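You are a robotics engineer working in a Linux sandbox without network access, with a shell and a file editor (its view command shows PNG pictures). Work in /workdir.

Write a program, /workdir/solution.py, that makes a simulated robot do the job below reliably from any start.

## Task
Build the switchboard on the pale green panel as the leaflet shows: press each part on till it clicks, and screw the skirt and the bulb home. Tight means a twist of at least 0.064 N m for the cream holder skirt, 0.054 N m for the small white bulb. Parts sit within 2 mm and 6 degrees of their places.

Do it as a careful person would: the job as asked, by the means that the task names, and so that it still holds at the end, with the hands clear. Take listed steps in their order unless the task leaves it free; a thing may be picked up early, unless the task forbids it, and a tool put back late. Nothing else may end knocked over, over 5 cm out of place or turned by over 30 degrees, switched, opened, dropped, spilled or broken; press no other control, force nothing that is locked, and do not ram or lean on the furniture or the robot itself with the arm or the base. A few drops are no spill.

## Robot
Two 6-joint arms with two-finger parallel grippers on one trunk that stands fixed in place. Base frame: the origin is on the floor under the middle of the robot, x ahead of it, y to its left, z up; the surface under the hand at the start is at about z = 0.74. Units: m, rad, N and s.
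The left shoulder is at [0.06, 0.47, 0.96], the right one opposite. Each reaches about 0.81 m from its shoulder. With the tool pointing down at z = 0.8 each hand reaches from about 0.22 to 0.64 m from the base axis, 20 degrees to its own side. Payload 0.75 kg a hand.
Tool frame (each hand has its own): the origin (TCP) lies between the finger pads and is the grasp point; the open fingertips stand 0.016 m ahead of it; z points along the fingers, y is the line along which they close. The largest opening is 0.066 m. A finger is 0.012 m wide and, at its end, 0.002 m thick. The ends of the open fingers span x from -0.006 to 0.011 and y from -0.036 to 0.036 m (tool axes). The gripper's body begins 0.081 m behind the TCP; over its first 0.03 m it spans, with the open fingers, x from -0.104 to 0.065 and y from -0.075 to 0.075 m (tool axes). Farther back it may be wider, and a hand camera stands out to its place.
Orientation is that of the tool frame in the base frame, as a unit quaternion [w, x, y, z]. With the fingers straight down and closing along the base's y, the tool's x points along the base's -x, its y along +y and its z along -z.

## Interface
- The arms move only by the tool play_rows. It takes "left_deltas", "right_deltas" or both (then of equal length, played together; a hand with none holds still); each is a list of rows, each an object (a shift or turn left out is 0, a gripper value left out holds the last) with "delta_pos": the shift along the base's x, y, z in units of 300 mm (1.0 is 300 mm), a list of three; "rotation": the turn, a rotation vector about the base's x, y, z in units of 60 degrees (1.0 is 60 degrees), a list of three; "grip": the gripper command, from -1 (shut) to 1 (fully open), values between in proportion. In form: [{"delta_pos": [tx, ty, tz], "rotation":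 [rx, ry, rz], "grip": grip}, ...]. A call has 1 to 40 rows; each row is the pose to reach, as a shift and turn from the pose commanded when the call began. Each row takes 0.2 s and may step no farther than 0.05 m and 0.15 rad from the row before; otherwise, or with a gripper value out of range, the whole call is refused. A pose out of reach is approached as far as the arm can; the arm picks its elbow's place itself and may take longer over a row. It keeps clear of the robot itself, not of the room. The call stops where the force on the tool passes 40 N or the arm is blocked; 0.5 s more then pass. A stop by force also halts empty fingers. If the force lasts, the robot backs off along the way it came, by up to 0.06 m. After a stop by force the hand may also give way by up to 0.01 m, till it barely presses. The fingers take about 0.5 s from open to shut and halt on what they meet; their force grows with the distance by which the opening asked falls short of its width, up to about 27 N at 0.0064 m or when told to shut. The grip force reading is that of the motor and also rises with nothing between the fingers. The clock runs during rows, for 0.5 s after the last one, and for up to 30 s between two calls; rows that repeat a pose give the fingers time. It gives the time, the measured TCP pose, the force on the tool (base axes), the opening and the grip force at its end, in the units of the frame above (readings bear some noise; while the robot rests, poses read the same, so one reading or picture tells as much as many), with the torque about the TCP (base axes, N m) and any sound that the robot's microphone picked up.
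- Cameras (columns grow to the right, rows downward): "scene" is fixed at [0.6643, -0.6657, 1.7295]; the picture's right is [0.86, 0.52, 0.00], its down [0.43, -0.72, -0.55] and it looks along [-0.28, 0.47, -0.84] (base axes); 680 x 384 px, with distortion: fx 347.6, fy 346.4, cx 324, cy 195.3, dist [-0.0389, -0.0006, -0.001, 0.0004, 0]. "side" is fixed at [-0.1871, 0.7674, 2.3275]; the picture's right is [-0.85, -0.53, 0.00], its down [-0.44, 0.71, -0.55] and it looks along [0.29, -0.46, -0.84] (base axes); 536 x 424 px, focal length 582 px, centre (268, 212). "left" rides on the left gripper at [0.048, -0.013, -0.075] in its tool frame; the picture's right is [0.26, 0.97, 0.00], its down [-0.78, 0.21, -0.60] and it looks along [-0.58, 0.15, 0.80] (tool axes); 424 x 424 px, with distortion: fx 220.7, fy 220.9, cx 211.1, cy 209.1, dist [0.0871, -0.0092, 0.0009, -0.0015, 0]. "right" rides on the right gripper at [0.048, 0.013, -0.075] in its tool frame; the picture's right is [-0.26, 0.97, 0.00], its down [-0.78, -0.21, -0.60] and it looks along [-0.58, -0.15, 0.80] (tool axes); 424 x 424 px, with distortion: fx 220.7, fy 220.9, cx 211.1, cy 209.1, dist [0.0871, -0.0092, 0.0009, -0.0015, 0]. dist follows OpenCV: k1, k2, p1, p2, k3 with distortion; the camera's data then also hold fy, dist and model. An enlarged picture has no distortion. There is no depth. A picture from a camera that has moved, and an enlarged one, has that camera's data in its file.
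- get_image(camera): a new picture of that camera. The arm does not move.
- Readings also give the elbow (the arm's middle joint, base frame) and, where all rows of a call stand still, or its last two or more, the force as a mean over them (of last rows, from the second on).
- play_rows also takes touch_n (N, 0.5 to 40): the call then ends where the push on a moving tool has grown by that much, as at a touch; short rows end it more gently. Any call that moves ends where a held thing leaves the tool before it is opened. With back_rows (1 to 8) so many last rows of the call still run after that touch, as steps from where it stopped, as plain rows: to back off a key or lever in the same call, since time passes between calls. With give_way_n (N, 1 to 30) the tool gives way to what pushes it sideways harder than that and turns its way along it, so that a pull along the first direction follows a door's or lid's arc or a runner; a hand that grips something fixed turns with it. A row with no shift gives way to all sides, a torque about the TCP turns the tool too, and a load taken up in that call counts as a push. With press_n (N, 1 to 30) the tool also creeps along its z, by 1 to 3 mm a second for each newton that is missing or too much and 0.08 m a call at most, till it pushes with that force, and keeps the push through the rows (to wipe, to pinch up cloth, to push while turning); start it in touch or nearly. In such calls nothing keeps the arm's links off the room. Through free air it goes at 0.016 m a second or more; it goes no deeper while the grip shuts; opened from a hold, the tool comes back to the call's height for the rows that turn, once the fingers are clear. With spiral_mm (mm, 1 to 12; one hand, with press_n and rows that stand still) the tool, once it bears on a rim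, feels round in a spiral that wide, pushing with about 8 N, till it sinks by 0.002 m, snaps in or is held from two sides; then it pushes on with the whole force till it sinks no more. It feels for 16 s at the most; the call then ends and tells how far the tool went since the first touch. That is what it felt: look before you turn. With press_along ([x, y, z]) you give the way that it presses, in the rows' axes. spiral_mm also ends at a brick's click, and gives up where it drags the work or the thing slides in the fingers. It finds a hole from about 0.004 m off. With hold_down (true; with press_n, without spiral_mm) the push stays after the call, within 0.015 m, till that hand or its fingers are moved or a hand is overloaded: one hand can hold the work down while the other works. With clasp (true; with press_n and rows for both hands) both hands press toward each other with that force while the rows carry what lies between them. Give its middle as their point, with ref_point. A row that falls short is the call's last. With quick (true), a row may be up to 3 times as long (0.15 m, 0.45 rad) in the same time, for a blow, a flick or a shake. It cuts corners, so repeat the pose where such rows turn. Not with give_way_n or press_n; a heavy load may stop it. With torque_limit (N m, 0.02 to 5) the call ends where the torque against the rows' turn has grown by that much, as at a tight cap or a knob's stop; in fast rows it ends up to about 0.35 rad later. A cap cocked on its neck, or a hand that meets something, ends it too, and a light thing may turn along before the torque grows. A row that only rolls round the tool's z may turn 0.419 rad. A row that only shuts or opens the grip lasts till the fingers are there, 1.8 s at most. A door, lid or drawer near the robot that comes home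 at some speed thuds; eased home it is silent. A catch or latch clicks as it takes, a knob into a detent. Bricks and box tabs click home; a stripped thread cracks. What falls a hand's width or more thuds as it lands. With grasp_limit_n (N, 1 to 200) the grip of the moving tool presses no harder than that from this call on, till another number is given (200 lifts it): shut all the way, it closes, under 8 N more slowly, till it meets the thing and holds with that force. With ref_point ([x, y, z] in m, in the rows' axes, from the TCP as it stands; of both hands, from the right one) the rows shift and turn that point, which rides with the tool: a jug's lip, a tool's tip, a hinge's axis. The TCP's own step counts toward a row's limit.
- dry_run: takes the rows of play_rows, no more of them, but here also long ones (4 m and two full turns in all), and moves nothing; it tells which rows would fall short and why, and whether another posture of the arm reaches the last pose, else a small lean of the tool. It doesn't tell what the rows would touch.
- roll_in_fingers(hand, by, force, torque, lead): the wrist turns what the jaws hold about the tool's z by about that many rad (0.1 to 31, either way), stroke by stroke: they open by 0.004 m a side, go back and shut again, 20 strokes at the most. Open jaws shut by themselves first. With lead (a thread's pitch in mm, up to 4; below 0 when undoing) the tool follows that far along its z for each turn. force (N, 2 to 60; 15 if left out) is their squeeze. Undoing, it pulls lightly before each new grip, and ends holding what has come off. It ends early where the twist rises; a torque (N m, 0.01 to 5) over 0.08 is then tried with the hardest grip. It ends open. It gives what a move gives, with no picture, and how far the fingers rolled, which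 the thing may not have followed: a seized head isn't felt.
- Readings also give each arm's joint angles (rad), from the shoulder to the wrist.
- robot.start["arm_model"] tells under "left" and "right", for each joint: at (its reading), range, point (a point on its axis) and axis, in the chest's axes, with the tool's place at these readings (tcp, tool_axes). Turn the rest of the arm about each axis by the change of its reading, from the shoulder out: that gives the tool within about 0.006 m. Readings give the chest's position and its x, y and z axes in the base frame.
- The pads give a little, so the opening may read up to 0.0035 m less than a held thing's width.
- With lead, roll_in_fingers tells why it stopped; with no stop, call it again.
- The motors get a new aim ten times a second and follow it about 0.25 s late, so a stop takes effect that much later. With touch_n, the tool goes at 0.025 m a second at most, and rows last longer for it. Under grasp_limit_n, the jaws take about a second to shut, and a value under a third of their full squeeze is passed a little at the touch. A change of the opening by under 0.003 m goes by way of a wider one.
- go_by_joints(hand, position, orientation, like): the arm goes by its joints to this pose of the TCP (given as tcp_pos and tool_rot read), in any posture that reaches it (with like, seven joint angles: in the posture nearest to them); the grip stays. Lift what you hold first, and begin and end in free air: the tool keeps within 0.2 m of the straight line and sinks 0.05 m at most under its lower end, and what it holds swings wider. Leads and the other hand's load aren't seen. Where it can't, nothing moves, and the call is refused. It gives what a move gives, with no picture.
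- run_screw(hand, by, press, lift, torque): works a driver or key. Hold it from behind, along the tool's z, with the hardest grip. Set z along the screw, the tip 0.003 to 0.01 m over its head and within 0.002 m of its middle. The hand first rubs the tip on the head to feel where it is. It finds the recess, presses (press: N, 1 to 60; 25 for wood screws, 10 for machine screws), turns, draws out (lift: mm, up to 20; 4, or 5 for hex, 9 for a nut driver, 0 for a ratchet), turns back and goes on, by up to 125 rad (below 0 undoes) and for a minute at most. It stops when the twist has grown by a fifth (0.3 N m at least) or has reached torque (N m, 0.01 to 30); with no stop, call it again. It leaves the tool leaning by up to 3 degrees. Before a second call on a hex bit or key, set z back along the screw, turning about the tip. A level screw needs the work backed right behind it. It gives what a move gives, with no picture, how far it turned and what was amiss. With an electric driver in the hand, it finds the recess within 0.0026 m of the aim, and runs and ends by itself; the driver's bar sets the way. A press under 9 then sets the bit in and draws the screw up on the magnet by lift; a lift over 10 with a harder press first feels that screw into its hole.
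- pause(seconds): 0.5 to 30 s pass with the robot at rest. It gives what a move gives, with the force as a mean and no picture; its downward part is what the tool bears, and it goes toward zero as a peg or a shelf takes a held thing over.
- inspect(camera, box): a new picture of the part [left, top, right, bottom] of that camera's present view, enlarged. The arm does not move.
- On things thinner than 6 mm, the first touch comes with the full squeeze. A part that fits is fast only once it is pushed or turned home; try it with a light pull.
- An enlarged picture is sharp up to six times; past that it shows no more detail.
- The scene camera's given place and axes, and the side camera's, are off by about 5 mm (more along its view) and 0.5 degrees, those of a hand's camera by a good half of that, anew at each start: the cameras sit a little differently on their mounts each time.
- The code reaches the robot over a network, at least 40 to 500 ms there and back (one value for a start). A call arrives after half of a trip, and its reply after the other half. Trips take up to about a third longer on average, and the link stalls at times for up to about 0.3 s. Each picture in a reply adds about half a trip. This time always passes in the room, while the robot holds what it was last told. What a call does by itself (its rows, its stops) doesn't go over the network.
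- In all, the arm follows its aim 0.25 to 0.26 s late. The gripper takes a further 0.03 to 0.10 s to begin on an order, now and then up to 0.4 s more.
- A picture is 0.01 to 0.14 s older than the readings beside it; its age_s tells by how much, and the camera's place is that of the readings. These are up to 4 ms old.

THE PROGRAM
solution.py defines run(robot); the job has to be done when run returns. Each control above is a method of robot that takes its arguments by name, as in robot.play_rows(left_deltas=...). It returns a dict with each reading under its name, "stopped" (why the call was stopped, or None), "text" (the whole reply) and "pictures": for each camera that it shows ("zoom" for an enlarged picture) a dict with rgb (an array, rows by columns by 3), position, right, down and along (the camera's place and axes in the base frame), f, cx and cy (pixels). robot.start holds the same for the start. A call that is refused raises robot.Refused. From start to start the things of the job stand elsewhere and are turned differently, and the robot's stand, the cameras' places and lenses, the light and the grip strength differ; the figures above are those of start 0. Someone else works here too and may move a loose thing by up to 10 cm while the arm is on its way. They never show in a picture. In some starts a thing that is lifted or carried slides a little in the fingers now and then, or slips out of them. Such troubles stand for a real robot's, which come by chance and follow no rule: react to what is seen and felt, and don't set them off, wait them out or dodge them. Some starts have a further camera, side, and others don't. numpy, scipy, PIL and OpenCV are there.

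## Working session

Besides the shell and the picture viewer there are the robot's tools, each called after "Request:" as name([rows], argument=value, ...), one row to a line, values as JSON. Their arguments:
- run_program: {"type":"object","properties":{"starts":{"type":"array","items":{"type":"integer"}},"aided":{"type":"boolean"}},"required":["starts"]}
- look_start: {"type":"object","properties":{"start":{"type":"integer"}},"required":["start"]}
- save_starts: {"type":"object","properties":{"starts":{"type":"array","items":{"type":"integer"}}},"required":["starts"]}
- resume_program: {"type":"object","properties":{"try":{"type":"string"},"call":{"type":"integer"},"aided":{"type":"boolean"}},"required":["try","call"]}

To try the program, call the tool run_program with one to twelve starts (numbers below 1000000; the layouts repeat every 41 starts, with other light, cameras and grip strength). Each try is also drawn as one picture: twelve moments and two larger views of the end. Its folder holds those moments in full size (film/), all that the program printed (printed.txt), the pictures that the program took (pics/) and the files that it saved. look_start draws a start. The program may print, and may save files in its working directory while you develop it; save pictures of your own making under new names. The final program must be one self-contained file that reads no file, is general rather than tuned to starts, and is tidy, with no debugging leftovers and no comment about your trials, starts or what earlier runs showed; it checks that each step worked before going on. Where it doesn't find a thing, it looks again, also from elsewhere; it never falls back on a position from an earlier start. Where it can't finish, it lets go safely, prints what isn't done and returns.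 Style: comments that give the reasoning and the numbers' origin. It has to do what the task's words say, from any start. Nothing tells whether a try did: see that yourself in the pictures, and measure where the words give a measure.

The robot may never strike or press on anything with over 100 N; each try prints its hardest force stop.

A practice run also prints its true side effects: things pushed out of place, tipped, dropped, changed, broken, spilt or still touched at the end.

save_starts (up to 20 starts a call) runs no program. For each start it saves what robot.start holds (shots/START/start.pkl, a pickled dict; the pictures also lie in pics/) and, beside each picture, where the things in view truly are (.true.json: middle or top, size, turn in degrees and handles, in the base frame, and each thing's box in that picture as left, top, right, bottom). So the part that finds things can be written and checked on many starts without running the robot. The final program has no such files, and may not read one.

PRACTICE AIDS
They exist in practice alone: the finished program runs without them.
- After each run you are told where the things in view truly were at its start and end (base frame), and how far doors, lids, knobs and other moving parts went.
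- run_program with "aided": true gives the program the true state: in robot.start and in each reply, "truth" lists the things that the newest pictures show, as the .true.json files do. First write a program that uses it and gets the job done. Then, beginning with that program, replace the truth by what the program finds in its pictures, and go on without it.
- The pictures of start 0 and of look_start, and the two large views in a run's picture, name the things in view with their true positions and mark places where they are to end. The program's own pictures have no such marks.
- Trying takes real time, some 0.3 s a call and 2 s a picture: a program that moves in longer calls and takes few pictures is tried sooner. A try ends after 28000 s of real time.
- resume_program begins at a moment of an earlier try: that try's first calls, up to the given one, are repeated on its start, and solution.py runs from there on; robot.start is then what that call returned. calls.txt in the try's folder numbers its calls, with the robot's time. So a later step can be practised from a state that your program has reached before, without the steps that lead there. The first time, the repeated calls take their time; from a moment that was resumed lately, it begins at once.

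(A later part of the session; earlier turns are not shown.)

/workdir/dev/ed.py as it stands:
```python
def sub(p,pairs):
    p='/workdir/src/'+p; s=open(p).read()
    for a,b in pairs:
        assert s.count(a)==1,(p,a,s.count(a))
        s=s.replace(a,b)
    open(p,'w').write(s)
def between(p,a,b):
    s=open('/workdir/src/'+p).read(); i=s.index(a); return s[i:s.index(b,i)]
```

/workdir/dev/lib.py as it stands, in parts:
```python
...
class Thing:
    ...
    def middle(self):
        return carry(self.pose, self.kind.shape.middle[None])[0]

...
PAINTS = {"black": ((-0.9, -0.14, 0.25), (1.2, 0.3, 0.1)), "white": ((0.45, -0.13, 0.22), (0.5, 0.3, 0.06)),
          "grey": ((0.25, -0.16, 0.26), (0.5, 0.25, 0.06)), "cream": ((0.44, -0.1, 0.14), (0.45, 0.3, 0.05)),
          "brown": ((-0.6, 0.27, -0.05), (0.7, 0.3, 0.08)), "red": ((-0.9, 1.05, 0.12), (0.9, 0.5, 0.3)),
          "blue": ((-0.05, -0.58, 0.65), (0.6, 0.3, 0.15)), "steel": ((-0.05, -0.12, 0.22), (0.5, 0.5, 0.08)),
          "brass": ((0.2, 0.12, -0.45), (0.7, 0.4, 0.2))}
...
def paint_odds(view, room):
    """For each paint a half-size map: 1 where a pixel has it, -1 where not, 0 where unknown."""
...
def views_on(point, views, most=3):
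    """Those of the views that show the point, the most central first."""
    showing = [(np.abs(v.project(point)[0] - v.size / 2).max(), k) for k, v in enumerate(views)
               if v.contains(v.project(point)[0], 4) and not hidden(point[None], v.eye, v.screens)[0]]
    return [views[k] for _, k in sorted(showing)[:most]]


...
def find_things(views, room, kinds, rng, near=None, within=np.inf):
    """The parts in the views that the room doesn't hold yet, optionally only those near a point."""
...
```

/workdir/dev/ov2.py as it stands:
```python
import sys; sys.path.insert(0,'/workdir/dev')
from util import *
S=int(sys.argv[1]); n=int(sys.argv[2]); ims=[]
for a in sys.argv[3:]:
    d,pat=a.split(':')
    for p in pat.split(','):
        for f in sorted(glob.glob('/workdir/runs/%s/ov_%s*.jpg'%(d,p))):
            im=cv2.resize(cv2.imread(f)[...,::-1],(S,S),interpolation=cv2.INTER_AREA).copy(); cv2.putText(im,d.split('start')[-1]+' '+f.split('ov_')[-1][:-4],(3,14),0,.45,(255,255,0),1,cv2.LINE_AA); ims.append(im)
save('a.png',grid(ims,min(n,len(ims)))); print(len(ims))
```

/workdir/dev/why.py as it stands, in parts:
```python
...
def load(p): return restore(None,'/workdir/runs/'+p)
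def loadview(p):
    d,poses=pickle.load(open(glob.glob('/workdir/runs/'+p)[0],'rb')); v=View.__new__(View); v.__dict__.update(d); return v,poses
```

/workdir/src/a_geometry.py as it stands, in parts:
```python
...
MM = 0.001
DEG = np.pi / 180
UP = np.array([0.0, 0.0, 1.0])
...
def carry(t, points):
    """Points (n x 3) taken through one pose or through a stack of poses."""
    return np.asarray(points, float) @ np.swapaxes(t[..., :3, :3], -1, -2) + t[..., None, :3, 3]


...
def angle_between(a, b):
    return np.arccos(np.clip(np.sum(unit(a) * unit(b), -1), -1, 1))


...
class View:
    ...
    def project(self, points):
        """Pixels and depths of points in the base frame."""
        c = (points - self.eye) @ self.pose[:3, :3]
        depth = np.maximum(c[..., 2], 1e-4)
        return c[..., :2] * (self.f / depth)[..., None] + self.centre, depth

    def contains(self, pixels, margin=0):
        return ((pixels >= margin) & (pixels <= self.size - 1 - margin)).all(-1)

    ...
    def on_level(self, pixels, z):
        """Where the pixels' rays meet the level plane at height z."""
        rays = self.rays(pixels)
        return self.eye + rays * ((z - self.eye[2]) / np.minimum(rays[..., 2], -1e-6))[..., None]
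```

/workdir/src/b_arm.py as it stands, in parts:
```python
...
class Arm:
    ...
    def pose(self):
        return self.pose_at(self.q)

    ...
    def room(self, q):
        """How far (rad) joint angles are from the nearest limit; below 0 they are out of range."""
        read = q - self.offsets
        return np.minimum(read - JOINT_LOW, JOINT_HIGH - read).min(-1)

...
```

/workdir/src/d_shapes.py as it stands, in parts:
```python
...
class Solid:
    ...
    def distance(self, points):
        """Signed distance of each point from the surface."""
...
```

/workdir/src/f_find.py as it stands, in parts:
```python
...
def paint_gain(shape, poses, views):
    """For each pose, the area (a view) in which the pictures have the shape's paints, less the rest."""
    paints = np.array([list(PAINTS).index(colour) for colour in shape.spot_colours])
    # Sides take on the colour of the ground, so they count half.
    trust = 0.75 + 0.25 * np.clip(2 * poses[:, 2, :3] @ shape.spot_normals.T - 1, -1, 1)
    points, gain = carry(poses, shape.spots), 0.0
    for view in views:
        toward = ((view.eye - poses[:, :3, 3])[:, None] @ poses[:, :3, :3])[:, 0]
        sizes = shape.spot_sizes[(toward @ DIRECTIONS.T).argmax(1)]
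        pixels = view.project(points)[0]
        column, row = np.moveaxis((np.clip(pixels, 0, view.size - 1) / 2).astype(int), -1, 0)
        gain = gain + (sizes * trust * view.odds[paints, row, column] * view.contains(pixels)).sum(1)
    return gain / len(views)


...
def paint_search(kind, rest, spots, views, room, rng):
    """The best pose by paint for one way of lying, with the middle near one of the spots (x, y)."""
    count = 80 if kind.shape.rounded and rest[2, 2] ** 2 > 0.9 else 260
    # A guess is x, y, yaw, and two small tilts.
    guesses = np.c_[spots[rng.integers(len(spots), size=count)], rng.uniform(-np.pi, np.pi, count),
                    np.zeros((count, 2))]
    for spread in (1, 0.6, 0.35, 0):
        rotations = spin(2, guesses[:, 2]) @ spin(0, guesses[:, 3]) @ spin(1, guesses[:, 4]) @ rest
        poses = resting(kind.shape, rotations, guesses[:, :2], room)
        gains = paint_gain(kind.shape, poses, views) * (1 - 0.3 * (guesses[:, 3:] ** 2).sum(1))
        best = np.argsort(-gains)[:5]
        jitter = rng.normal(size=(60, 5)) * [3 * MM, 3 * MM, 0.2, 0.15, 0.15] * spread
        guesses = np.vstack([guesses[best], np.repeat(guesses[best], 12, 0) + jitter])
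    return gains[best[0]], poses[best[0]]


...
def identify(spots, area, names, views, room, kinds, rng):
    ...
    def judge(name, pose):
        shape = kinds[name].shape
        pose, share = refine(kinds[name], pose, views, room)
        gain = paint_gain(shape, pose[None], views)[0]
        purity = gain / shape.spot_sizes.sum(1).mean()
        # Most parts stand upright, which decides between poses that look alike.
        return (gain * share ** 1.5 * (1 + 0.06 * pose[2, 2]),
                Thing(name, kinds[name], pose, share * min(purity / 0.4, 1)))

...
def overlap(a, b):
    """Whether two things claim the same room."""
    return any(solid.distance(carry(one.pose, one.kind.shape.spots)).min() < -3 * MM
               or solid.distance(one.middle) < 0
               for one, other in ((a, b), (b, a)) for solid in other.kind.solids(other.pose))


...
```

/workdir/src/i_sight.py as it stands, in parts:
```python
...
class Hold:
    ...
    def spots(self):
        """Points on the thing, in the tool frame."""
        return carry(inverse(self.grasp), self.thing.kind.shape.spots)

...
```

```bash
cd /workdir && cat src/d_shapes.py src/d_table.py dev/why.py; ls runs | tail -30
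```

```text
# ---------------------------------------------------------------------------------------------
# Shapes
# ---------------------------------------------------------------------------------------------

def loft(loops):
    """The flat faces (band, face, 4, 3) between loops of corners that are given in mm."""
    low, high = np.array(loops[:-1]) * MM, np.array(loops[1:]) * MM
    return np.stack([low, np.roll(low, -1, 1), np.roll(high, -1, 1), high], 2)


def sweep(rings, at=(0, 0)):
    """Flat faces through a list of rings, from the middle of the underside to that of the top.

    A ring is (radius, z) or (half length, half width, z) in mm. A word among them names the
    colour of the faces that follow. Gives corners (band, face, 4, 3), colours and roundness.
    """
    loops, colours, rounded = [], [], False
    for ring in rings:
        if isinstance(ring, str):
            colour = ring
            continue
        rounded = len(ring) == 2
        angles = np.arange(24) * np.pi / 12
        outline = (np.c_[np.cos(angles), np.sin(angles)] * 1.004 if rounded
                   else np.array([(1, 1), (-1, 1), (-1, -1), (1, -1)]))
        loops.append(np.c_[outline * np.maximum(ring[:-1], 1e-3) + at, np.full(len(outline), ring[-1])])
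        colours.append(colour)
    return loft(loops), colours[1:], rounded


def face_normals(faces):
    """Normals as long as the faces' areas."""
    return np.cross(faces[..., 2, :] - faces[..., 0, :], faces[..., 3, :] - faces[..., 1, :]) / 2


def hidden(points, eye, faces, slack=0.6 * MM):
    """Which points lie behind one of the faces, as seen from the eye."""
    corners, normals = faces - eye, face_normals(faces)
    level = (corners[:, 0] * normals).sum(1)
    corners, normals, level = corners[level < 0], normals[level < 0], level[level < 0]
    rays = (points - eye) - slack * unit(points - eye)
    behind = rays @ normals.T < level
    for k in range(4):
        behind &= rays @ np.cross(corners[:, k], corners[:, k - 1]).T >= 0
    return behind.any(1)


def spread_directions(count):
    k = np.arange(count) + 0.5
    z, angle = 1 - 2 * k / count, k * np.pi * (3 - 5 ** 0.5)
    return np.c_[np.sqrt(1 - z * z) * np.cos(angle), np.sqrt(1 - z * z) * np.sin(angle), z]


DIRECTIONS = spread_directions(160)


class Shape:
    """A part's surface, sampled along its edges and over its faces. z is up when it is seated."""

    def __init__(self, *sweeps):
        self.rounded = sweeps[0][2]
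        self.faces = np.vstack([s[0].reshape(-1, 4, 3) for s in sweeps])
        self.corners = np.unique(self.faces.reshape(-1, 3), axis=0)
        self.low, self.high = self.corners.min(0), self.corners.max(0)
        self.middle = (self.low + self.high) / 2
        self.radius = np.linalg.norm(self.corners - self.middle, axis=1).max()
        self.sweeps = sweeps
        self.sample_edges()

    def sample_edges(self):
        edges = []
        for faces, colours, rounded in self.sweeps:
            normals = unit(face_normals(faces))
            for band, k in np.ndindex(faces.shape[:2]):
                a, b, _, d = faces[band, k]
                here, beside, below = normals[band, k], normals[band, k - 1], normals[max(band - 1, 0), k]
                # How plainly an edge shows when the faces on both sides are seen: fully where
                # the colour changes, faintly at a crease, not at all on a smooth bend.
                painted = band == 0 or colours[band] != colours[band - 1]
                edges.append((a, b, here, below, 1.0 if painted else 0.4 * (here @ below < 0.85)))
                edges.append((a, d, here, beside, 0.4 * (not rounded and here @ beside < 0.85)))
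        samples = []
        for a, b, *rest in edges:
            length = np.linalg.norm(b - a)
            count = int(length / (2.2 * MM) + 0.8)
            samples += [(a + (b - a) * (k + 0.5) / count, unit(b - a), length / count, *rest)
                        for k in range(count)]
        (self.edge_points, self.edge_ways, self.edge_lengths, self.normals_a, self.normals_b,
         self.edge_marks) = map(np.array, zip(*samples))

    def sample_faces(self, count=220):
        """Spots of equal area, and how large each of them looks from each of the DIRECTIONS."""
        colours = np.concatenate([np.repeat(s[1], s[0].shape[1]) for s in self.sweeps])
        normals = face_normals(self.faces)
        areas = np.linalg.norm(normals, axis=1)
        k = np.arange(count) + 0.5
        place = np.interp(k / count * areas.sum(), np.r_[0, np.cumsum(areas)], np.arange(len(areas) + 1))
        which, u, v = place.astype(int), place[:, None] % 1, (k[:, None] * 0.618034) % 1
        a, b, c, d = np.moveaxis(self.faces[which], 1, 0)
        # Faces narrow toward one side, so the way across is warped to keep the spots even.
        near, far = (np.linalg.norm(e, axis=1, keepdims=True) for e in (b - a, c - d))
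        v = v * (near + far) / (near + np.sqrt(near ** 2 + v * (far ** 2 - near ** 2)))
        self.spots = (a + (b - a) * u) * (1 - v) + (d + (c - d) * u) * v
        self.spot_normals, self.spot_colours = unit(normals[which]), colours[which]
        self.spot_sizes = np.array([
            np.maximum(self.spot_normals @ way, 0) * ~hidden(self.spots, way, self.faces, 0.05 * MM)
            for way in DIRECTIONS]) * areas.sum() / count

    def outline(self, eye):
        """The edge samples that show from an eye in the shape's frame, and how plainly."""
        rays = eye - self.edge_points
        front_a, front_b = (rays * self.normals_a).sum(1) > 0, (rays * self.normals_b).sum(1) > 0
        marks = np.where(front_a != front_b, 1.0, self.edge_marks * front_a)
        ids = np.flatnonzero(marks)
        lifted = self.edge_points[ids] + 0.1 * MM * (self.normals_a[ids] + self.normals_b[ids])
        ids = ids[~hidden(lifted, eye, self.faces)]
        return ids, marks[ids]


class Solid:
    """A box, or an upright cylinder, in the base frame."""

    def __init__(self, pose, low, high, rounded=False):
        low, high = np.array(low, float), np.array(high, float)
        self.pose = pose @ frame(position=(low + high) / 2)
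        self.half, self.rounded = (high - low) / 2, rounded

    def distance(self, points):
        """Signed distance of each point from the surface."""
        local = np.abs(self.pose[:3, :3].T @ (points - self.pose[:3, 3]).reshape(-1, 3).T)
        if self.rounded:
            beyond = np.array([np.hypot(local[0], local[1]) - self.half[0], local[2] - self.half[2]])
        else:
            beyond = local - self.half[:, None]
        distances = np.sqrt((np.maximum(beyond, 0) ** 2).sum(0)) + np.minimum(beyond.max(0), 0)
        return distances.reshape(points.shape[:-1])


def finger_section(z):
    """A finger's edges in x and its inner and outer face beyond half the opening, in mm.

    Measured in the other hand's pictures: the fingers are wedges, and their inner faces lean
    so that the tips meet first.
    """
    heights = [-77, -60, -49, -34, 16]
    return (np.interp(z, heights, [-22, -25, -29, -22, -2.5]),
            np.interp(z, heights, [22, 25, 28, 18, 7.5]),
            np.interp(z, heights, [6, 6, 5, 4, 0]), np.interp(z, heights, [28, 28, 27, 25, 1.5]))


def finger_faces(opening, margin=1.5):
    """Both fingers in the tool frame, grown by a margin in mm, as faces that hide things."""
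    loops = []
    for z in (-60, -49, -34, 16 + margin):
        left, right, inner, outer = np.array(finger_section(z)) + margin * np.array([-1, 1, -1, 1])
        loops.append([(right, outer, z), (left, outer, z), (left, inner, z), (right, inner, z)])
    one = loft(loops).reshape(-1, 4, 3) + [0, opening / 2, 0]
    return np.vstack([one, one[:, ::-1] * [1, -1, 1]])
# ---------------------------------------------------------------------------------------------
# The parts
# ---------------------------------------------------------------------------------------------

def screw(x, y, z, radius):
    return sweep(["brass", (radius, z + 0.3), (0, z + 0.5)], (x, y))


def plate(colour, x, y, z, *half):
    return sweep([colour, (*half, z + 0.1), (*np.zeros(len(half)), z + 0.11)], (x, y))


class Kind:
    """A sort of part.

    `folds` tells how many turns about z leave it the same, `bands` (half length, half width,
    from z, to z; the best first) where the fingers hold it, `blocks` what takes up room, and
    `tilts` the angles by which it may lie tipped over sideways. All lengths in mm.
    """

    def __init__(self, sweeps, folds, bands, blocks, tilts=(90,)):
        self.shape = Shape(*sweeps)
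        self.shape.sample_faces()
        self.colour = sweeps[0][1][1]
        self.turns = frame(spin(2, np.arange(folds) * 2 * np.pi / folds))
        self.bands, self.blocks = np.atleast_2d(bands) * MM, np.array(blocks) * MM
        self.rests = [np.eye(3)] + [spin(0, tilt * DEG) for tilt in tilts]

    def solids(self, pose):
        return [Solid(pose, (-x, -y, low), (x, y, high), self.shape.rounded)
                for x, y, low, high in self.blocks]


def fuse_base(colour):
    return Kind([sweep([colour, (0, 0, 0), (24.9, 11.4, 0), (26.9, 13.4, 2), (26.9, 13.4, 19),
                        (22.9, 9.3, 19), (20.9, 7.3, 17), (20.9, 7.3, 8), (0, 0, 8)]),
                 screw(24.9, 0, 19, 1.8), screw(-24.9, 0, 19, 1.8)],
                2, (26.9, 13.4, 2, 19), [(26.9, 13.4, 0, 19)], (90, 180))


def fuse_carrier(colour):
    return Kind([sweep([colour, (0, 0, 0), (18.6, 5, 0), (20.6, 7, 2), (20.6, 7, 11), (21.9, 11.4, 11.01),
                        (21.9, 11.4, 24), (19.9, 9.4, 26), (0, 0, 26)])],
                2, (21.9, 11.4, 11, 24), [(20.6, 7, 0, 11), (21.9, 11.4, 11, 26)], (90, 64, 180))


def part_kinds():
    """The parts' shapes, as fitted to close pictures of them. x runs along the long side."""
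    sides = (1, -1)
    return {
        "breaker": Kind(
            [sweep(["black", (0, 0, 0), (27.8, 13.8, 0), (29.8, 15.8, 2), (29.8, 15.8, 25.4),
                    (28.3, 14.3, 26.8), (12.9, 12.9, 26.8), (12.9, 12.9, 33), (10.9, 10.9, 35),
                    (3.7, 7.9, 35), "red", (3.7, 7.9, 41.4), (2.7, 6.7, 43), (0, 0, 43)]),
             *(screw(22 * a, 7 * b, 26.8, 2.6) for a in sides for b in sides)],
            2, (29.8, 15.8, 2, 25), [(29.8, 15.8, 0, 27), (13, 13, 27, 43)]),
        "white base": fuse_base("white"), "brown base": fuse_base("brown"),
        "white carrier": fuse_carrier("white"), "brown carrier": fuse_carrier("brown"),
        "switch": Kind(
            [sweep(["cream", (0, 0, 0), (20.2, 10.1, 0), (21.8, 11.9, 1.8), (21.8, 11.9, 17.3),
                    (20.2, 10.1, 19), (12.8, 6.9, 19), "blue", (12.8, 6.9, 22), (10.9, 4.9, 24), (0, 0, 24)])],
            2, (21.8, 11.9, 2, 17), [(21.8, 11.9, 0, 19), (13, 7, 19, 24)]),
        "bush": Kind(
            [sweep(["black", (0, 0), (5, 0), (7, 1.8), (7, 16), (6, 17), (3.5, 17), (3.5, 3), (0, 3)])],
            24, (6.8, 6.8, 2, 16), [(7, 7, 0, 17)], (90, 180)),
        "regulator": Kind(
            [sweep(["grey", (0, 0, 0), (20.8, 20.8, 0), (22.8, 22.8, 2), (22.8, 22.8, 22.2),
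                    (21.6, 21.6, 23.6), (0, 0, 23.6)]),
             sweep(["steel", (3, 23.6), (3, 32), (1, 34), (0, 34)])],
            4, (22.8, 22.8, 2, 22), [(22.8, 22.8, 0, 24), (3, 3, 24, 34)]),
        "lamp body": Kind(
            [sweep(["black", (0, 0), (7, 0), (8.8, 1.8), (8.8, 17), (5.6, 17),
                    "steel", (5.6, 23), (3.8, 25), (0, 25)])],
            24, (8.9, 8.9, 2, 16.5), [(8.9, 8.9, 0, 17), (5.6, 5.6, 17, 25)]),
        "knob": Kind(
            [sweep(["black", (0, 10), (3.2, 10), (3.2, 2), (5.2, 0), (12.3, 0), (12.3, 13.7), (10.5, 16.2),
                    (7.5, 16.2), "steel", (0, 16.2)])],
            24, (12.3, 12.3, 0, 14), [(12.3, 12.3, 0, 16)], (90, 180)),
        "lens": Kind(
            [sweep(["red", (0, 8), (5.8, 8), (5.8, 2), (7.8, 0), (8.85, 0), (8.85, 12.7), (8.2, 14.4),
                    (6.5, 15.8), (3.5, 16.7), (0, 17)])],
            24, (9, 9, 0, 13), [(9, 9, 0, 17)], (90, 120, 180)),
        "holder": Kind(
            [sweep(["white", (0, 0), (25, 0), (27, 2), (27, 14), (13.8, 14), "brass", (15.7, 16), (15.7, 38.2),
                    (15.4, 38.2), (13.6, 36.1), (13.6, 16), "black", (4, 16), "brass", (0, 16)])],
            24, [(15.7, 15.7, 18, 36), (27, 27, 5, 14)],
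            [(27, 27, 0, 14), (15.7, 15.7, 14, 38.2)], (113, 180)),
        "outlet base": Kind(
            [sweep(["black", (0, 0, 0), (19.9, 19.9, 0), (21.8, 21.8, 1.9), (21.8, 21.8, 13),
                    (17.8, 17.8, 13), (17.8, 17.8, 18), (15.8, 15.8, 20), (0, 0, 20)]),
             *(plate("brass", 0, 9 * s, 20, 5, 3) for s in sides),
             *(screw(11 * s, 0, 20, 2.5) for s in sides)],
            2, (21.8, 21.8, 2, 13), [(21.8, 21.8, 0, 13), (17.8, 17.8, 13, 20)], (90, 180)),
        "skirt": Kind(
            [sweep(["cream", (18.5, 0), (22.8, 0), (20.9, 24.1), (20, 25), (16.5, 25), (16.5, 2), (18.5, 0)])],
            24, (22, 22, 5, 20), [(22.4, 22.4, 0, 25)], (94, 180)),
        "cover": Kind(
            [sweep(["white", (0, 0, 7), (18, 18, 7), (18, 18, 2), (20, 20, 0), (21.9, 21.9, 0),
                    (21.9, 21.9, 10.4), (20.4, 20.4, 12), (0, 0, 12)]),
             *(plate("black", 0, 6.4 * s, 12, 4, 1) for s in sides),
             *(plate("black", 0, 9.4 * s, 12, 2.6) for s in sides)],
            2, (21.9, 21.9, 0, 10.5), [(21.9, 21.9, 0, 12)], (90, 180)),
        "bulb": Kind(
            [sweep(["steel", (0, 0), (10, 0), (12.8, 2.1), (12.8, 20.6), "white", (14.7, 27.3), (20.1, 41.3),
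                    (22.1, 47.9), (22.4, 54.9), (20.2, 62.1), (15.4, 68.5), (8.6, 72.8), (0, 74.6)])],
            24, (22.5, 22.5, 46, 54.5), [(13, 13, 0, 26), (18, 18, 26, 36), (22.5, 22.5, 36, 64),
                                         (18, 18, 64, 74.6)], (79,)),
    }
import sys,os,re; sys.path.insert(0,'/workdir/dev'); os.chdir('/tmp')
import glob
for _f in sorted(glob.glob('/workdir/src/*.py')): exec(compile(open(_f).read(),_f,'exec'))
exec(open('/workdir/dev/harness.py').read())
def log(*a): print(*a)
def load(p): return restore(None,'/workdir/runs/'+p)
def loadview(p):
    d,poses=pickle.load(open(glob.glob('/workdir/runs/'+p)[0],'rb')); v=View.__new__(View); v.__dict__.update(d); return v,poses
021_start36
021_start6
022_start13
022_start17
022_start2
022_start21
022_start25
022_start3
022_start36
022_start8
023_start0
023_start1
023_start10
023_start11
023_start14
023_start15
023_start4
023_start5
023_start7
023_start9
024_start12
024_start13
024_start16
024_start17
024_start18
024_start19
024_start2
024_start3
024_start6
024_start8
```

```bash
cd /workdir && ls -t dev | head -40; ls runs/024_start8 | head -40; ls shots/8; python3 -c "
import json,glob
f=glob.glob('shots/8/**/*.true.json',recursive=True); print(f)
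d=json.load(open(f[0])); print(type(d)); print(json.dumps(d)[:1500])"; cat /tmp/t11.py
```

```text
sim.py
ed.py
harness.py
lib.py
m_survey.py
pops.py
st.py
sm.py
cfg.py
m_job.py
why.py
dims.py
m_latch2.py
m_fine2.py
fine3.py
fine2.py
fine1.py
fine0.py
m_fine.py
ov2.py
lg.py
m_latch.py
m_screw2.py
leaf1.py
leaf0.py
m_screw.py
fit6.py
m_pull.py
ov.py
det0.py
feas0.py
fit5.py
fit3.py
col0.py
m_ins.py
m_stiff.py
fit4.py
mosaic.py
shapes0.py
m_probe.py
calls.txt
film
film.png
log.txt
ov_001_survey.jpg
ov_002_see.jpg
ov_003_see.jpg
ov_004_see.jpg
ov_005_see.jpg
ov_006_see.jpg
ov_007_see.jpg
ov_008_see.jpg
ov_009_see.jpg
ov_010_see.jpg
ov_011_see.jpg
ov_012_see.jpg
ov_013_see.jpg
ov_014_see.jpg
ov_015_see.jpg
ov_016_see.jpg
ov_017_see.jpg
pics
printed.txt
solution.py
state_00.pkl
state_end.pkl
trace.txt
v_001_survey.pkl
v_001_survey01.pkl
v_001_survey02.pkl
v_001_survey03.pkl
v_001_survey04.pkl
v_001_survey05.pkl
v_001_survey06.pkl
v_001_survey07.pkl
v_001_survey08.pkl
v_001_survey09.pkl
v_001_survey10.pkl
v_001_survey11.pkl
v_001_survey12.pkl
pics
start.pkl
['shots/8/pics/000_side.true.json', 'shots/8/pics/000_scene.true.json', 'shots/8/pics/000_right.true.json', 'shots/8/pics/000_left.true.json']
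<class 'dict'>
{"time_s": 0.0, "things": [{"name": "black circuit breaker", "centre": [0.467, 0.372, 0.77], "size": [0.032, 0.06, 0.043], "yaw": -26.0, "tilt": 0, "foot_top_z": [0.749, 0.792], "box": [183, 300, 215, 330]}, {"name": "white fuse base", "centre": [0.665, 0.373, 0.756], "size": [0.027, 0.054, 0.019], "yaw": -108.0, "tilt": 14, "foot_top_z": [0.739, 0.773], "box": [115, 268, 139, 291]}, {"name": "white fuse carrier", "centre": [0.345, 0.439, 0.753], "size": [0.023, 0.044, 0.026], "yaw": 135.0, "tilt": 180, "foot_top_z": [0.74, 0.766], "box": [221, 360, 245, 379]}, {"name": "brown fuse base", "centre": [0.56, 0.393, 0.758], "size": [0.027, 0.054, 0.019], "yaw": -60.0, "tilt": 0, "foot_top_z": [0.749, 0.768], "box": [146, 298, 172, 313]}, {"name": "brown fuse carrier", "centre": [0.571, 0.314, 0.762], "size": [0.023, 0.044, 0.026], "yaw": -164.0, "tilt": 0, "foot_top_z": [0.749, 0.775], "box": [166, 263, 182, 285]}, {"name": "cream light switch", "centre": [0.389, 0.179, 0.761], "size": [0.024, 0.044, 0.024], "yaw": -13.0, "tilt": 0, "foot_top_z": [0.749, 0.773], "box": [260, 250, 279, 271]}, {"name": "cream light switch", "centre": [0.635, 0.263, 0.761], "size": [0.024, 0.044, 0.024], "yaw": -101.0, "tilt": 0, "foot_top_z": [0.749, 0.773], "box": [154, 238, 175, 257]}, {"name": "cream light switch", "centre": [0.444, 0.245, 0.761], "size": [0.024, 0.044, 0.024], "yaw": -65.0, "tilt": 0, "foot_top_z": [0.749, 0.773], "box": [226, 267, 246, 279]}, {"name": "rubber cable bush", "cen
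exec(open('/workdir/dev/why.py').read())
job=load('023_start15/state_02.pkl'); rows=[]
for f in ('037_see','038_see','043_see','053_see'):
    v,p=loadview('023_start15/v_%s.pkl'%f); o=paint_odds(v,job.room)
    a=cv2.imread('/workdir/runs/023_start15/ov_%s.jpg'%f); b=np.repeat(((o[list(PAINTS).index('brown')]+1)*127).astype(np.uint8)[...,None],3,2)
    rows.append(np.vstack([cv2.resize(a,(300,300)),cv2.resize(b,(300,300))]))
job=load('023_start7/state_12.pkl')
v,p=loadview('023_start7/v_268_see.pkl'); o=paint_odds(v,job.room)
rows.append(np.vstack([cv2.resize(cv2.imread('/workdir/runs/023_start7/ov_268_see.jpg'),(300,300)),cv2.resize(np.repeat(((o[0]+1)*127).astype(np.uint8)[...,None],3,2),(300,300))]))
cv2.imwrite('/workdir/view/a.png',np.hstack(rows))
```

```bash
cd /workdir && cat dev/det0.py | head -40; cat dev/m_survey.py; python3 - <<'E'
import json,glob
names=set()
for s in range(40):
    T={}
    for f in glob.glob('shots/%d/pics/*.true.json'%s):
        for t in json.load(open(f))['things']: T[(t['name'],tuple(t['centre']))]=t; names.add(t['name'])
    print(s,len(T),end='; ')
print(names)
E
```

```text
from fit2 import *
import lib
K=part_kinds(); rng=np.random.default_rng(0)
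def check(found,truth,out=print):
    used=set(); off=[]
    for t in truth:
        n=NAMES[t['name']]; d=[np.linalg.norm(f.middle-t['centre']) for f in found]; k=int(np.argmin(d)); f=found[k]; tilt=angle_between(f.pose[:3,2],UP)/DEG
        if d[k]>.02: out('  MISSED',n,t['centre'],t['tilt']); continue
        used.add(k); dt=abs(tilt-t['tilt'])
        if f.name!=n or dt>7 or f.quality<.5 or d[k]>.009: out('  ',n,t['tilt'],'->',f.name,'%.0f q%.2f'%(tilt,f.quality),(f.middle-t['centre'])*1e3)
    out('   others:',[(f.name,'%.0f q%.2f'%(angle_between(f.pose[:3,2],UP)/DEG,f.quality),tuple(f.middle.round(3).tolist())) for k,f in enumerate(found) if k not in used])
if __name__=='__main__':
  for r in sys.argv[1:]:
    d=pickle.load(open('/workdir/runs/%s/data.pkl'%r,'rb')); room=Room(d['P']); V=[mk(v) for v in d['survey']]
    for v in V: v.doubt=1.2*MM
    t0=time.time(); room.leaflet=find_leaflet(V,room.panel); t1=time.time(); found=find_things(V,room,K,rng); print(r,'time',t1-t0,time.time()-t1); check(found,d['truth'])
    for i in range(0,len(d['close']),3):
        t=d['close'][i][0]; vs=[mk(v) for _,v in d['close'][i:i+2]]; t0=time.time()
        f=find_things(vs,room,K,rng,np.array(t['centre']),.04); print(NAMES[t['name']],t['tilt'],[(x.name,'%.0f q%.2f'%(angle_between(x.pose[:3,2],UP)/DEG,x.quality),'%.1f'%(np.linalg.norm(x.middle-t['centre'])*1e3)) for x in f],'%.1fs'%(time.time()-t0))
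def run(robot):
    robot=Counted(robot)
    try:
        job=Job(robot); job.prepare(); dump(job,'00')
        for k in range(40):
            todo=[t for t in job.room.loose() if not t.examined and not getattr(t,'tried',0) and (t.quality<0.42 or t.pose[2,2]<0.98)]
            if not todo: break
            t=min(todo,key=lambda t:(job.nearest_arm(t.middle) is not job.active,np.linalg.norm(t.middle-job.active.pose[:3,3]))); t.tried=1
            log('EXAMINE',t.name,'q%.2f'%t.quality,t.middle*1e3)
            try: job.examine(t)
            except Trouble as e: log('TROUBLE',e)
        dump(job,'end'); job.stand_clear()
    except Exception as e:
        log(traceback.format_exc()); print('FAILED',repr(e)[:100])
0 16; 1 16; 2 16; 3 16; 4 16; 5 16; 6 16; 7 16; 8 16; 9 16; 10 16; 11 16; 12 16; 13 16; 14 16; 15 16; 16 16; 17 16; 18 16; 19 16; 20 16; 21 16; 22 16; 23 16; 24 16; 25 16; 26 16; 27 16; 28 16; 29 16; 30 16; 31 16; 32 16; 33 16; 34 16; 35 16; 36 16; 37 16; 38 16; 39 16; {'red lamp lens', 'black regulator knob', 'white fuse base', 'brown fuse carrier', 'grey fan regulator', 'white fuse carrier', 'rubber cable bush', 'cream light switch', 'pilot lamp body', 'white outlet cover', 'lamp holder base', 'outlet contact base', 'brown fuse base', 'black circuit breaker'}
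```

```bash
cd /workdir && cat > dev/ev.py <<'E'
# offline survey check: python3 dev/ev.py RUN...
import os; os.environ['OMP_NUM_THREADS']='1'; os.environ['OPENBLAS_NUM_THREADS']='1'
exec(open('/workdir/dev/why.py').read()); import json
cv2.setNumThreads(1)
NM={'red lamp lens':'lens','black regulator knob':'knob','white fuse base':'white base','brown fuse carrier':'brown carrier','grey fan regulator':'regulator','white fuse carrier':'white carrier','rubber cable bush':'bush','cream light switch':'switch','pilot lamp body':'lamp body','white outlet cover':'cover','lamp holder base':'holder','outlet contact base':'outlet base','brown fuse base':'brown base','black circuit breaker':'breaker'}
def truth(s):
    T={}
    for f in glob.glob('/workdir/shots/%d/pics/*.true.json'%(s%41)):
        for t in json.load(open(f))['things']: T[(t['name'],tuple(t['centre']))]=t
    return list(T.values())
def survey_views(r):
    n=sorted(glob.glob('/workdir/runs/%s/v_*_survey.pkl'%r))[0].split('/')[-1][:5]
    return [loadview('%s/%s'%(r,f.split('/')[-1]))[0] for f in sorted(glob.glob('/workdir/runs/%s/%s_survey*.pkl'%(r,n)))]
def tag(f): return '%s %.0f q%.2f (%.0f %.0f)'%(f.name,angle_between(f.pose[:3,2],UP)/DEG,f.quality,*f.middle[:2]*1e3)
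def check(r,found):
    out=[]; used=set()
    for t in truth(int(r.split('start')[1])):
        n=NM[t['name']]; d=[np.linalg.norm(f.middle-t['centre']) for f in found]; k=int(np.argmin(d)); f=found[k]
        if d[k]>.016: out.append('MISS %s %d (%.0f %.0f)'%(n,t['tilt'],t['centre'][0]*1e3,t['centre'][1]*1e3)); continue
        used.add(k); dt=abs(angle_between(f.pose[:3,2],UP)/DEG-t['tilt'])
        if f.name!=n or dt>12 or f.quality<.36: out.append('%s %d -> %s'%(n,t['tilt'],tag(f)))
    rest=[f for k,f in enumerate(found) if k not in used]
    for n in ('skirt','bulb','bush'):
        c=[f for f in rest if f.name==n]
        if c:
            b=max(c,key=lambda f:f.quality); rest.remove(b)
            if b.quality<.36: out.append('weak '+tag(b))
        else: out.append('MISS '+n)
    return out+['ghost '+tag(f) for f in rest]
if __name__=='__main__':
  for r in sys.argv[1:]:
    job=load(r+'/state_00.pkl'); job.room.things=[]; V=survey_views(r); t0=time.time()
    found=find_things(V,job.room,job.kinds,np.random.default_rng(0)); print(r,'%.0fs'%(time.time()-t0),' | '.join(check(r,found)),flush=True)
E
(python3 dev/ev.py $(cd runs; ls -d 023_*) > /tmp/ev_a.txt 2>&1 &) ; python3 dev/ev.py $(cd runs; ls -d 024_*) > /tmp/ev_b.txt 2>&1; sleep 5; cat /tmp/ev_a.txt /tmp/ev_b.txt
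```

```text
023_start0 12s brown base 11 -> brown base 174 q0.42 (622 158) | MISS bush | ghost holder 13 q0.74 (390 -607)
023_start1 19s brown base 0 -> brown base 180 q0.33 (532 535) | MISS brown carrier 0 (515 350) | MISS bush | ghost holder 1 q0.70 (472 -196) | ghost white base 105 q0.24 (670 -23)
023_start10 14s brown base 0 -> brown base 0 q0.32 (584 13) | MISS bush | ghost holder 0 q0.72 (364 -279) | ghost white base 101 q0.25 (676 23) | ghost cover 79 q0.24 (674 91) | ghost white base 96 q0.24 (669 -161)
023_start11 12s brown carrier 0 -> brown base 103 q0.29 (581 272) | MISS bush | ghost holder 0 q0.76 (579 -126)
023_start14 13s bush 0 -> bush 180 q0.63 (350 348) | cover 14 -> cover 2 q0.55 (663 -278) | MISS bush | ghost holder 0 q0.69 (537 -161)
023_start15 13s knob 95 -> knob 87 q0.31 (344 -73) | weak skirt 0 q0.27 (552 -357) | MISS bush | ghost holder 1 q0.65 (628 -287)
023_start4 9s brown carrier 0 -> brown carrier 0 q0.27 (416 114) | bush 0 -> bush 165 q0.59 (626 -141) | weak skirt 0 q0.36 (607 -315) | MISS bush | ghost holder 22 q0.71 (313 -557)
023_start5 16s MISS bush | ghost holder 16 q0.72 (302 -251)
023_start7 12s white base 0 -> white base 180 q0.61 (367 222) | MISS knob 0 (635 -448) | MISS bush | ghost holder 0 q0.68 (458 -535)
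024_start12 12s white base 0 -> white base 179 q0.59 (418 447) | MISS bush | ghost holder 0 q0.65 (578 -82)
024_start13 15s 
024_start16 10s white base 0 -> white base 174 q0.70 (685 331) | MISS bush | ghost holder 0 q0.70 (516 -234)
024_start17 12s MISS brown carrier 0 (329 96) | MISS bush | ghost holder 0 q0.65 (470 -327)
024_start18 10s brown carrier 0 -> brown carrier 0 q0.33 (536 293) | MISS bush | ghost holder 1 q0.66 (591 -235)
024_start19 13s brown base 0 -> brown base 0 q0.32 (408 85) | MISS brown carrier 21 (498 306) | MISS bush | ghost holder 0 q0.67 (465 -355) | ghost cover 76 q0.36 (693 -220)
024_start2 14s white base 0 -> white base 13 q0.64 (451 98) | switch 0 -> cover 0 q0.29 (613 -50) | MISS bush | ghost holder 0 q0.73 (365 -627)
024_start3 13s white base 0 -> white base 180 q0.63 (378 354) | MISS bush | ghost holder 0 q0.69 (372 -328)
024_start6 14s brown base 0 -> brown base 0 q0.23 (519 482) | MISS bush | ghost holder 0 q0.65 (596 -235)
024_start8 12s white carrier 180 -> white carrier 5 q0.60 (344 441) | bush 0 -> bush 180 q0.50 (363 118) | weak skirt 0 q0.32 (480 -229) | MISS bush | ghost holder 15 q0.65 (665 -367)
```

```bash
cd /workdir && sed -i "s/for n in ('skirt','bulb','bush'):/for n in (collections.Counter(s.part for s in STEPS)-collections.Counter(NM[t['name']] for t in truth(int(r.split('start')[1])))).elements():/" dev/ev.py && cat > /tmp/t12.py <<'E'
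__name__='x'
exec(open('/workdir/dev/ev.py').read())
cols=[]
for r,p,paint in [('023_start1',(515,350),'brown'),('024_start17',(329,96),'brown'),('024_start19',(498,306),'brown'),('024_start6',(519,482),'brown'),('023_start11',(581,272),'brown'),('023_start7',(635,-448),'black'),('024_start8',(480,-229),'cream'),('024_start2',(613,-50),'cream')]:
    job=load(r+'/state_00.pkl'); V=survey_views(r); P=np.r_[np.array(p)*MM,.758]; col=[]
    for v in (views_on(P,V)*2)[:2]:
        o=paint_odds(v,job.room)[list(PAINTS).index(paint)]; c=v.project(P)[0]
        M=np.array([[1.4,0,90-1.4*c[0]],[0,1.4,90-1.4*c[1]]])
        a=cv2.warpAffine(v.rgb[...,::-1],M,(180,180)); M[:,:2]*=2
        b=cv2.warpAffine(((o+1)*127).astype(np.uint8),M,(180,180))
        col+=[a,np.repeat(b[...,None],3,2)]
    cols.append(np.vstack(col))
cv2.imwrite('/workdir/view/a.png',np.hstack(cols)); print(v.size,v.f)
E
python3 /tmp/t12.py
```

```text
Traceback (most recent call last):
  File "/tmp/t12.py", line 12, in <module>
    cols.append(np.vstack(col))
                ~~~~~~~~~^^^^^
ValueError: need at least one array to concatenate
```

View /workdir/view/a.png

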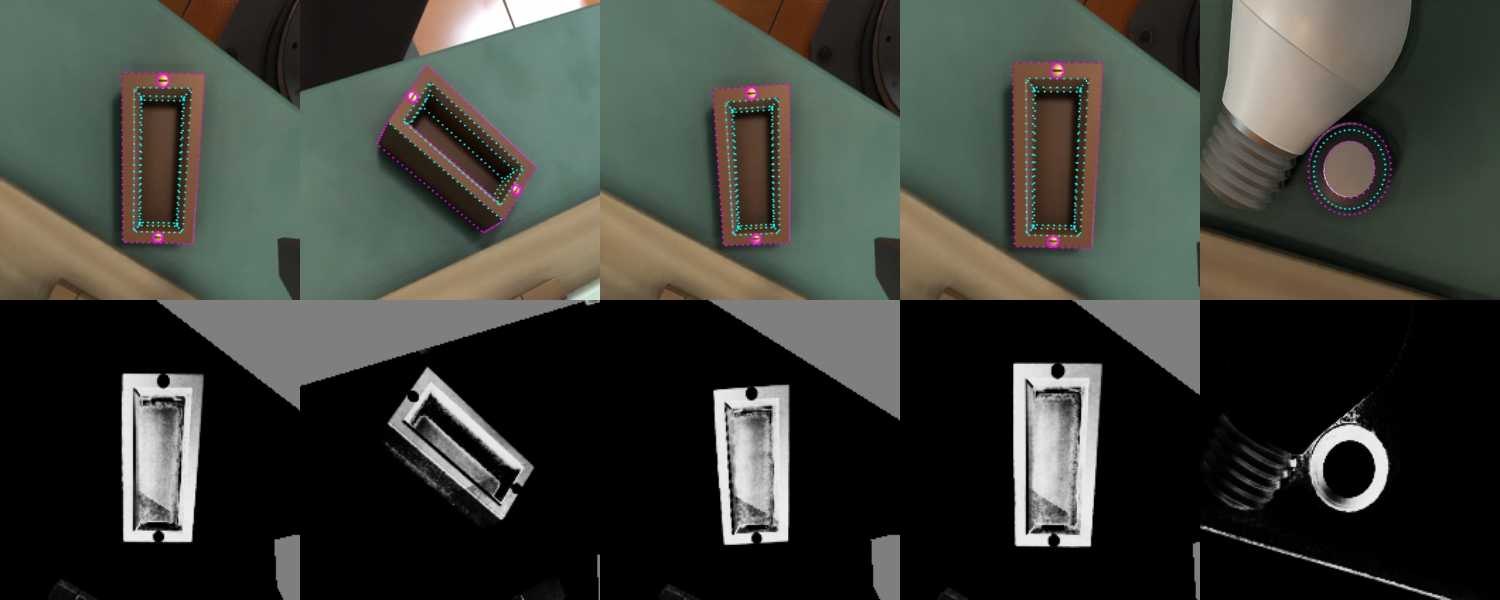

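```bash
cd /workdir && sed -i 's/    for v in (views_on(P,V)\*2)\[:2\]:/    print(r,len(V),len(views_on(P,V,9)))\n    if not views_on(P,V): continue\n    for v in (views_on(P,V)*2)[:2]:/' /tmp/t12.py && python3 /tmp/t12.py
```

```text
023_start1 21 2
024_start17 21 2
024_start19 21 2
024_start6 21 2
023_start11 21 0
023_start7 21 1
024_start8 21 3
024_start2 21 0
[424 424] 500.3
```

View /workdir/view/a.png

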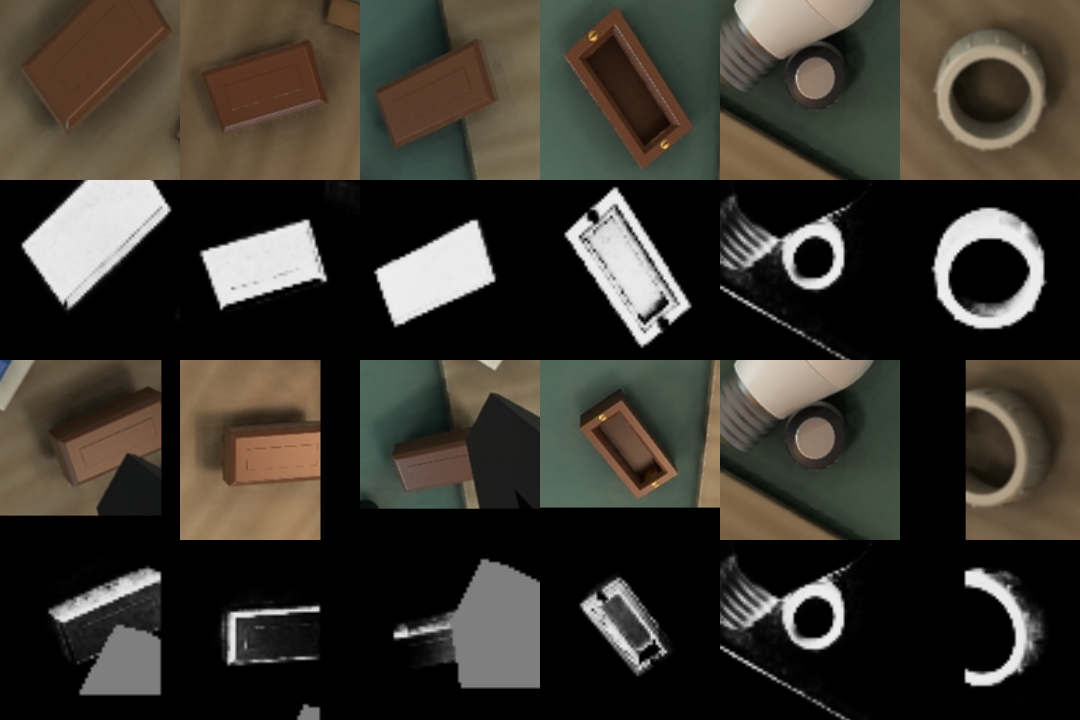

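```bash
cd /workdir && cp -r src old/src_ctx9 && python3 - <<'E'
exec(open('/workdir/dev/ed.py').read())
sub('f_find.py',[
('''    """For each pose, the area (a view) in which the pictures have the shape's paints, less the rest."""''',
 '''    """For each view and pose, the area in which the picture has the shape's paints, less the rest.

    Glare can make a part look like wood in one view, so no view counts for less than nothing.
    """'''),
("    points, gain = carry(poses, shape.spots), 0.0\n","    points, gains = carry(poses, shape.spots), []\n"),
("        gain = gain + (sizes * trust * view.odds[paints, row, column] * view.contains(pixels)).sum(1)\n    return gain / len(views)",
 "        gains.append((sizes * trust * view.odds[paints, row, column] * view.contains(pixels)).sum(1))\n    return np.maximum(gains, 0.1 * np.array(gains))"),
("gains = paint_gain(kind.shape, poses, views) * (1","gains = paint_gain(kind.shape, poses, views).mean(0) * (1"),
("""        gain = paint_gain(shape, pose[None], views)[0]
        purity = gain / shape.spot_sizes.sum(1).mean()
""","""        gains = paint_gain(shape, pose[None], views)
        purity = gains.max() / shape.spot_sizes.sum(1).mean()
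"""),
("return (gain * share ** 1.5","return (gains.mean() * share ** 1.5"),
("""    return any(solid.distance(carry(one.pose, one.kind.shape.spots)).min() < -3 * MM
""","""    return any(solid.distance(carry(one.pose, one.kind.shape.spots)).min() < -5 * MM
"""),
])
E
sed -i 's/so no view counts for less than nothing/so what speaks against it counts a tenth/' src/f_find.py
(python3 dev/ev.py $(cd runs; ls -d 023_*) > /tmp/ev_a.txt 2>&1 &) ; python3 dev/ev.py $(cd runs; ls -d 024_*) > /tmp/ev_b.txt 2>&1; sleep 8; cat /tmp/ev_a.txt /tmp/ev_b.txt
```

```text
023_start0 11s brown base 11 -> brown base 174 q0.42 (622 158)
023_start1 16s brown base 0 -> brown base 180 q0.58 (532 535) | ghost white base 105 q0.24 (670 -23) | ghost white base 105 q0.26 (666 -108)
023_start10 15s brown base 0 -> brown base 0 q0.33 (584 13) | ghost white base 101 q0.25 (676 23) | ghost cover 79 q0.24 (674 91) | ghost white base 96 q0.24 (669 -161)
023_start11 15s brown carrier 0 -> brown base 103 q0.29 (581 272)
023_start14 12s bush 0 -> bush 180 q0.63 (350 348) | cover 14 -> cover 2 q0.55 (663 -278)
023_start15 14s knob 95 -> knob 87 q0.31 (344 -73)
023_start4 10s bush 0 -> bush 165 q0.59 (626 -141)
023_start5 14s 
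023_start7 14s white base 0 -> white base 180 q0.61 (367 222) | MISS knob 0 (635 -448)
023_start9 14s white base 0 -> white base 173 q0.69 (495 349)
024_start12 12s white base 0 -> white base 179 q0.59 (418 447)
024_start13 15s 
024_start16 11s white base 0 -> white base 174 q0.70 (685 331)
024_start17 13s 
024_start18 11s 
024_start19 12s ghost white base 106 q0.28 (697 -210)
024_start2 13s white base 0 -> white base 13 q0.64 (451 98) | switch 0 -> cover 0 q0.29 (613 -50)
024_start3 14s white base 0 -> white base 180 q0.63 (378 354)
024_start6 15s 
024_start8 13s white carrier 180 -> white carrier 5 q0.60 (344 441) | bush 0 -> bush 180 q0.50 (363 118)
```

```bash
cd /workdir && cat > /tmp/t13.py <<'E'
__name__='x'
exec(open('/workdir/dev/ev.py').read())
r='023_start7'; job=load(r+'/state_00.pkl'); job.room.things=[]; V=survey_views(r)
_id=identify
def identify(spots,area,names,views,*a):
    t=_id(spots,area,names,views,*a); print(spots.mean(0)*1e3,'%.0f'%(area*1e6),names[0],len(views),t and tag(t)); return t
find_things(V,job.room,job.kinds,np.random.default_rng(0),np.array([.635,-.448,.75]),.09)
E
python3 /tmp/t13.py
cat > dev/ev2.py <<'E'
# offline close-look check: python3 dev/ev2.py RUN...
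_n=__name__; __name__='x'
exec(open('/workdir/dev/ev.py').read())
for r in sys.argv[1:]:
    T=truth(int(r.split('start')[1])); job=load(r+'/state_00.pkl'); out=[]; qs=[]; done=set()
    fs=sorted(f.split('/')[-1] for f in glob.glob('/workdir/runs/%s/v_*_see.pkl'%r)); k=0
    while k+1<len(fs):
        if int(fs[k+1][2:5])!=int(fs[k][2:5])+1: k+=1; continue
        V=[loadview(r+'/'+f)[0] for f in fs[k:k+2]]; name=fs[k][2:5]; k+=2
        c=V[0].on_level(V[0].size/2,.76); t=min(T,key=lambda t:np.linalg.norm(c-t['centre']))
        if np.linalg.norm(c-t['centre'])>.02 or np.linalg.norm(V[0].eye-c)>.23 or tuple(t['centre']) in done: continue
        done.add(tuple(t['centre'])); job.room.things=[]
        found=find_things(V,job.room,job.kinds,np.random.default_rng(0),np.array(t['centre']),.05)
        f=min(found,key=lambda f:np.linalg.norm(f.middle-t['centre']),default=None); n=NM[t['name']]
        if f is None or np.linalg.norm(f.middle-t['centre'])>.016: out.append('%s MISS %s'%(name,n)); continue
        qs.append(f.quality)
        if f.name!=n or abs(angle_between(f.pose[:3,2],UP)/DEG-t['tilt'])>8 or f.quality<.42: out.append('%s %s %d -> %s'%(name,n,t['tilt'],tag(f)))
    print(r,len(qs),' | '.join(out),flush=True)
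E
(python3 dev/ev2.py $(cd runs; ls -d 023_*| head -7) > /tmp/ev_a.txt 2>&1 &) ; python3 dev/ev2.py $(cd runs; ls -d 023_*|tail -3; ls -d 024_*; ls -d 022_start{21,25,36}) > /tmp/ev_b.txt 2>&1; sleep 8; cat /tmp/ev_a.txt /tmp/ev_b.txt
```

```text
[ 661.61 -430.4 ] 3990 breaker 1 None
[ 664.63 -427.52] 3513 white base 1 bulb 79 q0.65 (660 -426)
[ 639.39 -447.7 ] 251 white base 1 white base 180 q0.12 (658 -434)
[ 639.32 -447.73] 251 white base 1 cover 0 q0.11 (651 -431)
023_start0 15 002 breaker 0 -> breaker 0 q0.37 (446 332) | 036 brown base 11 -> brown base 169 q0.67 (623 157) | 091 MISS switch
023_start1 14 
023_start10 15 
023_start11 16 
023_start14 15 
023_start15 16 
023_start4 14 
023_start5 16 
023_start7 15 
023_start9 13 
024_start12 2 
024_start13 4 
024_start16 2 
024_start17 3 
024_start18 3 
024_start19 4 
024_start2 4 
024_start3 4 
024_start6 4 
024_start8 4 
Traceback (most recent call last):
  File "/workdir/dev/ev2.py", line 5, in <module>
    T=truth(int(r.split('start')[1])); job=load(r+'/state_00.pkl'); out=[]; qs=[]; done=set()
                                           ~~~~^^^^^^^^^^^^^^^^^^^
  File "<string>", line 6, in load
  File "<string>", line 47, in restore
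FileNotFoundError: [Errno 2] No such file or directory: '/workdir/runs/022_start21/state_00.pkl'
```

```bash
cd /workdir && grep -n "0\.15 \* whole" src/f_find.py; grep -E "03[4-9]_see|09[0-3]_see" runs/023_start0/log.txt; python3 dev/ov2.py 400 4 023_start0:036,037,091,092
```

```text
182:        if len(points) < max(8, 0.15 * whole):
    036_see brown base 10 q0.60 (622 157)
    037_see
    091_see 
    092_see
    093_see switch 0 q0.68 (321 74)
4
```

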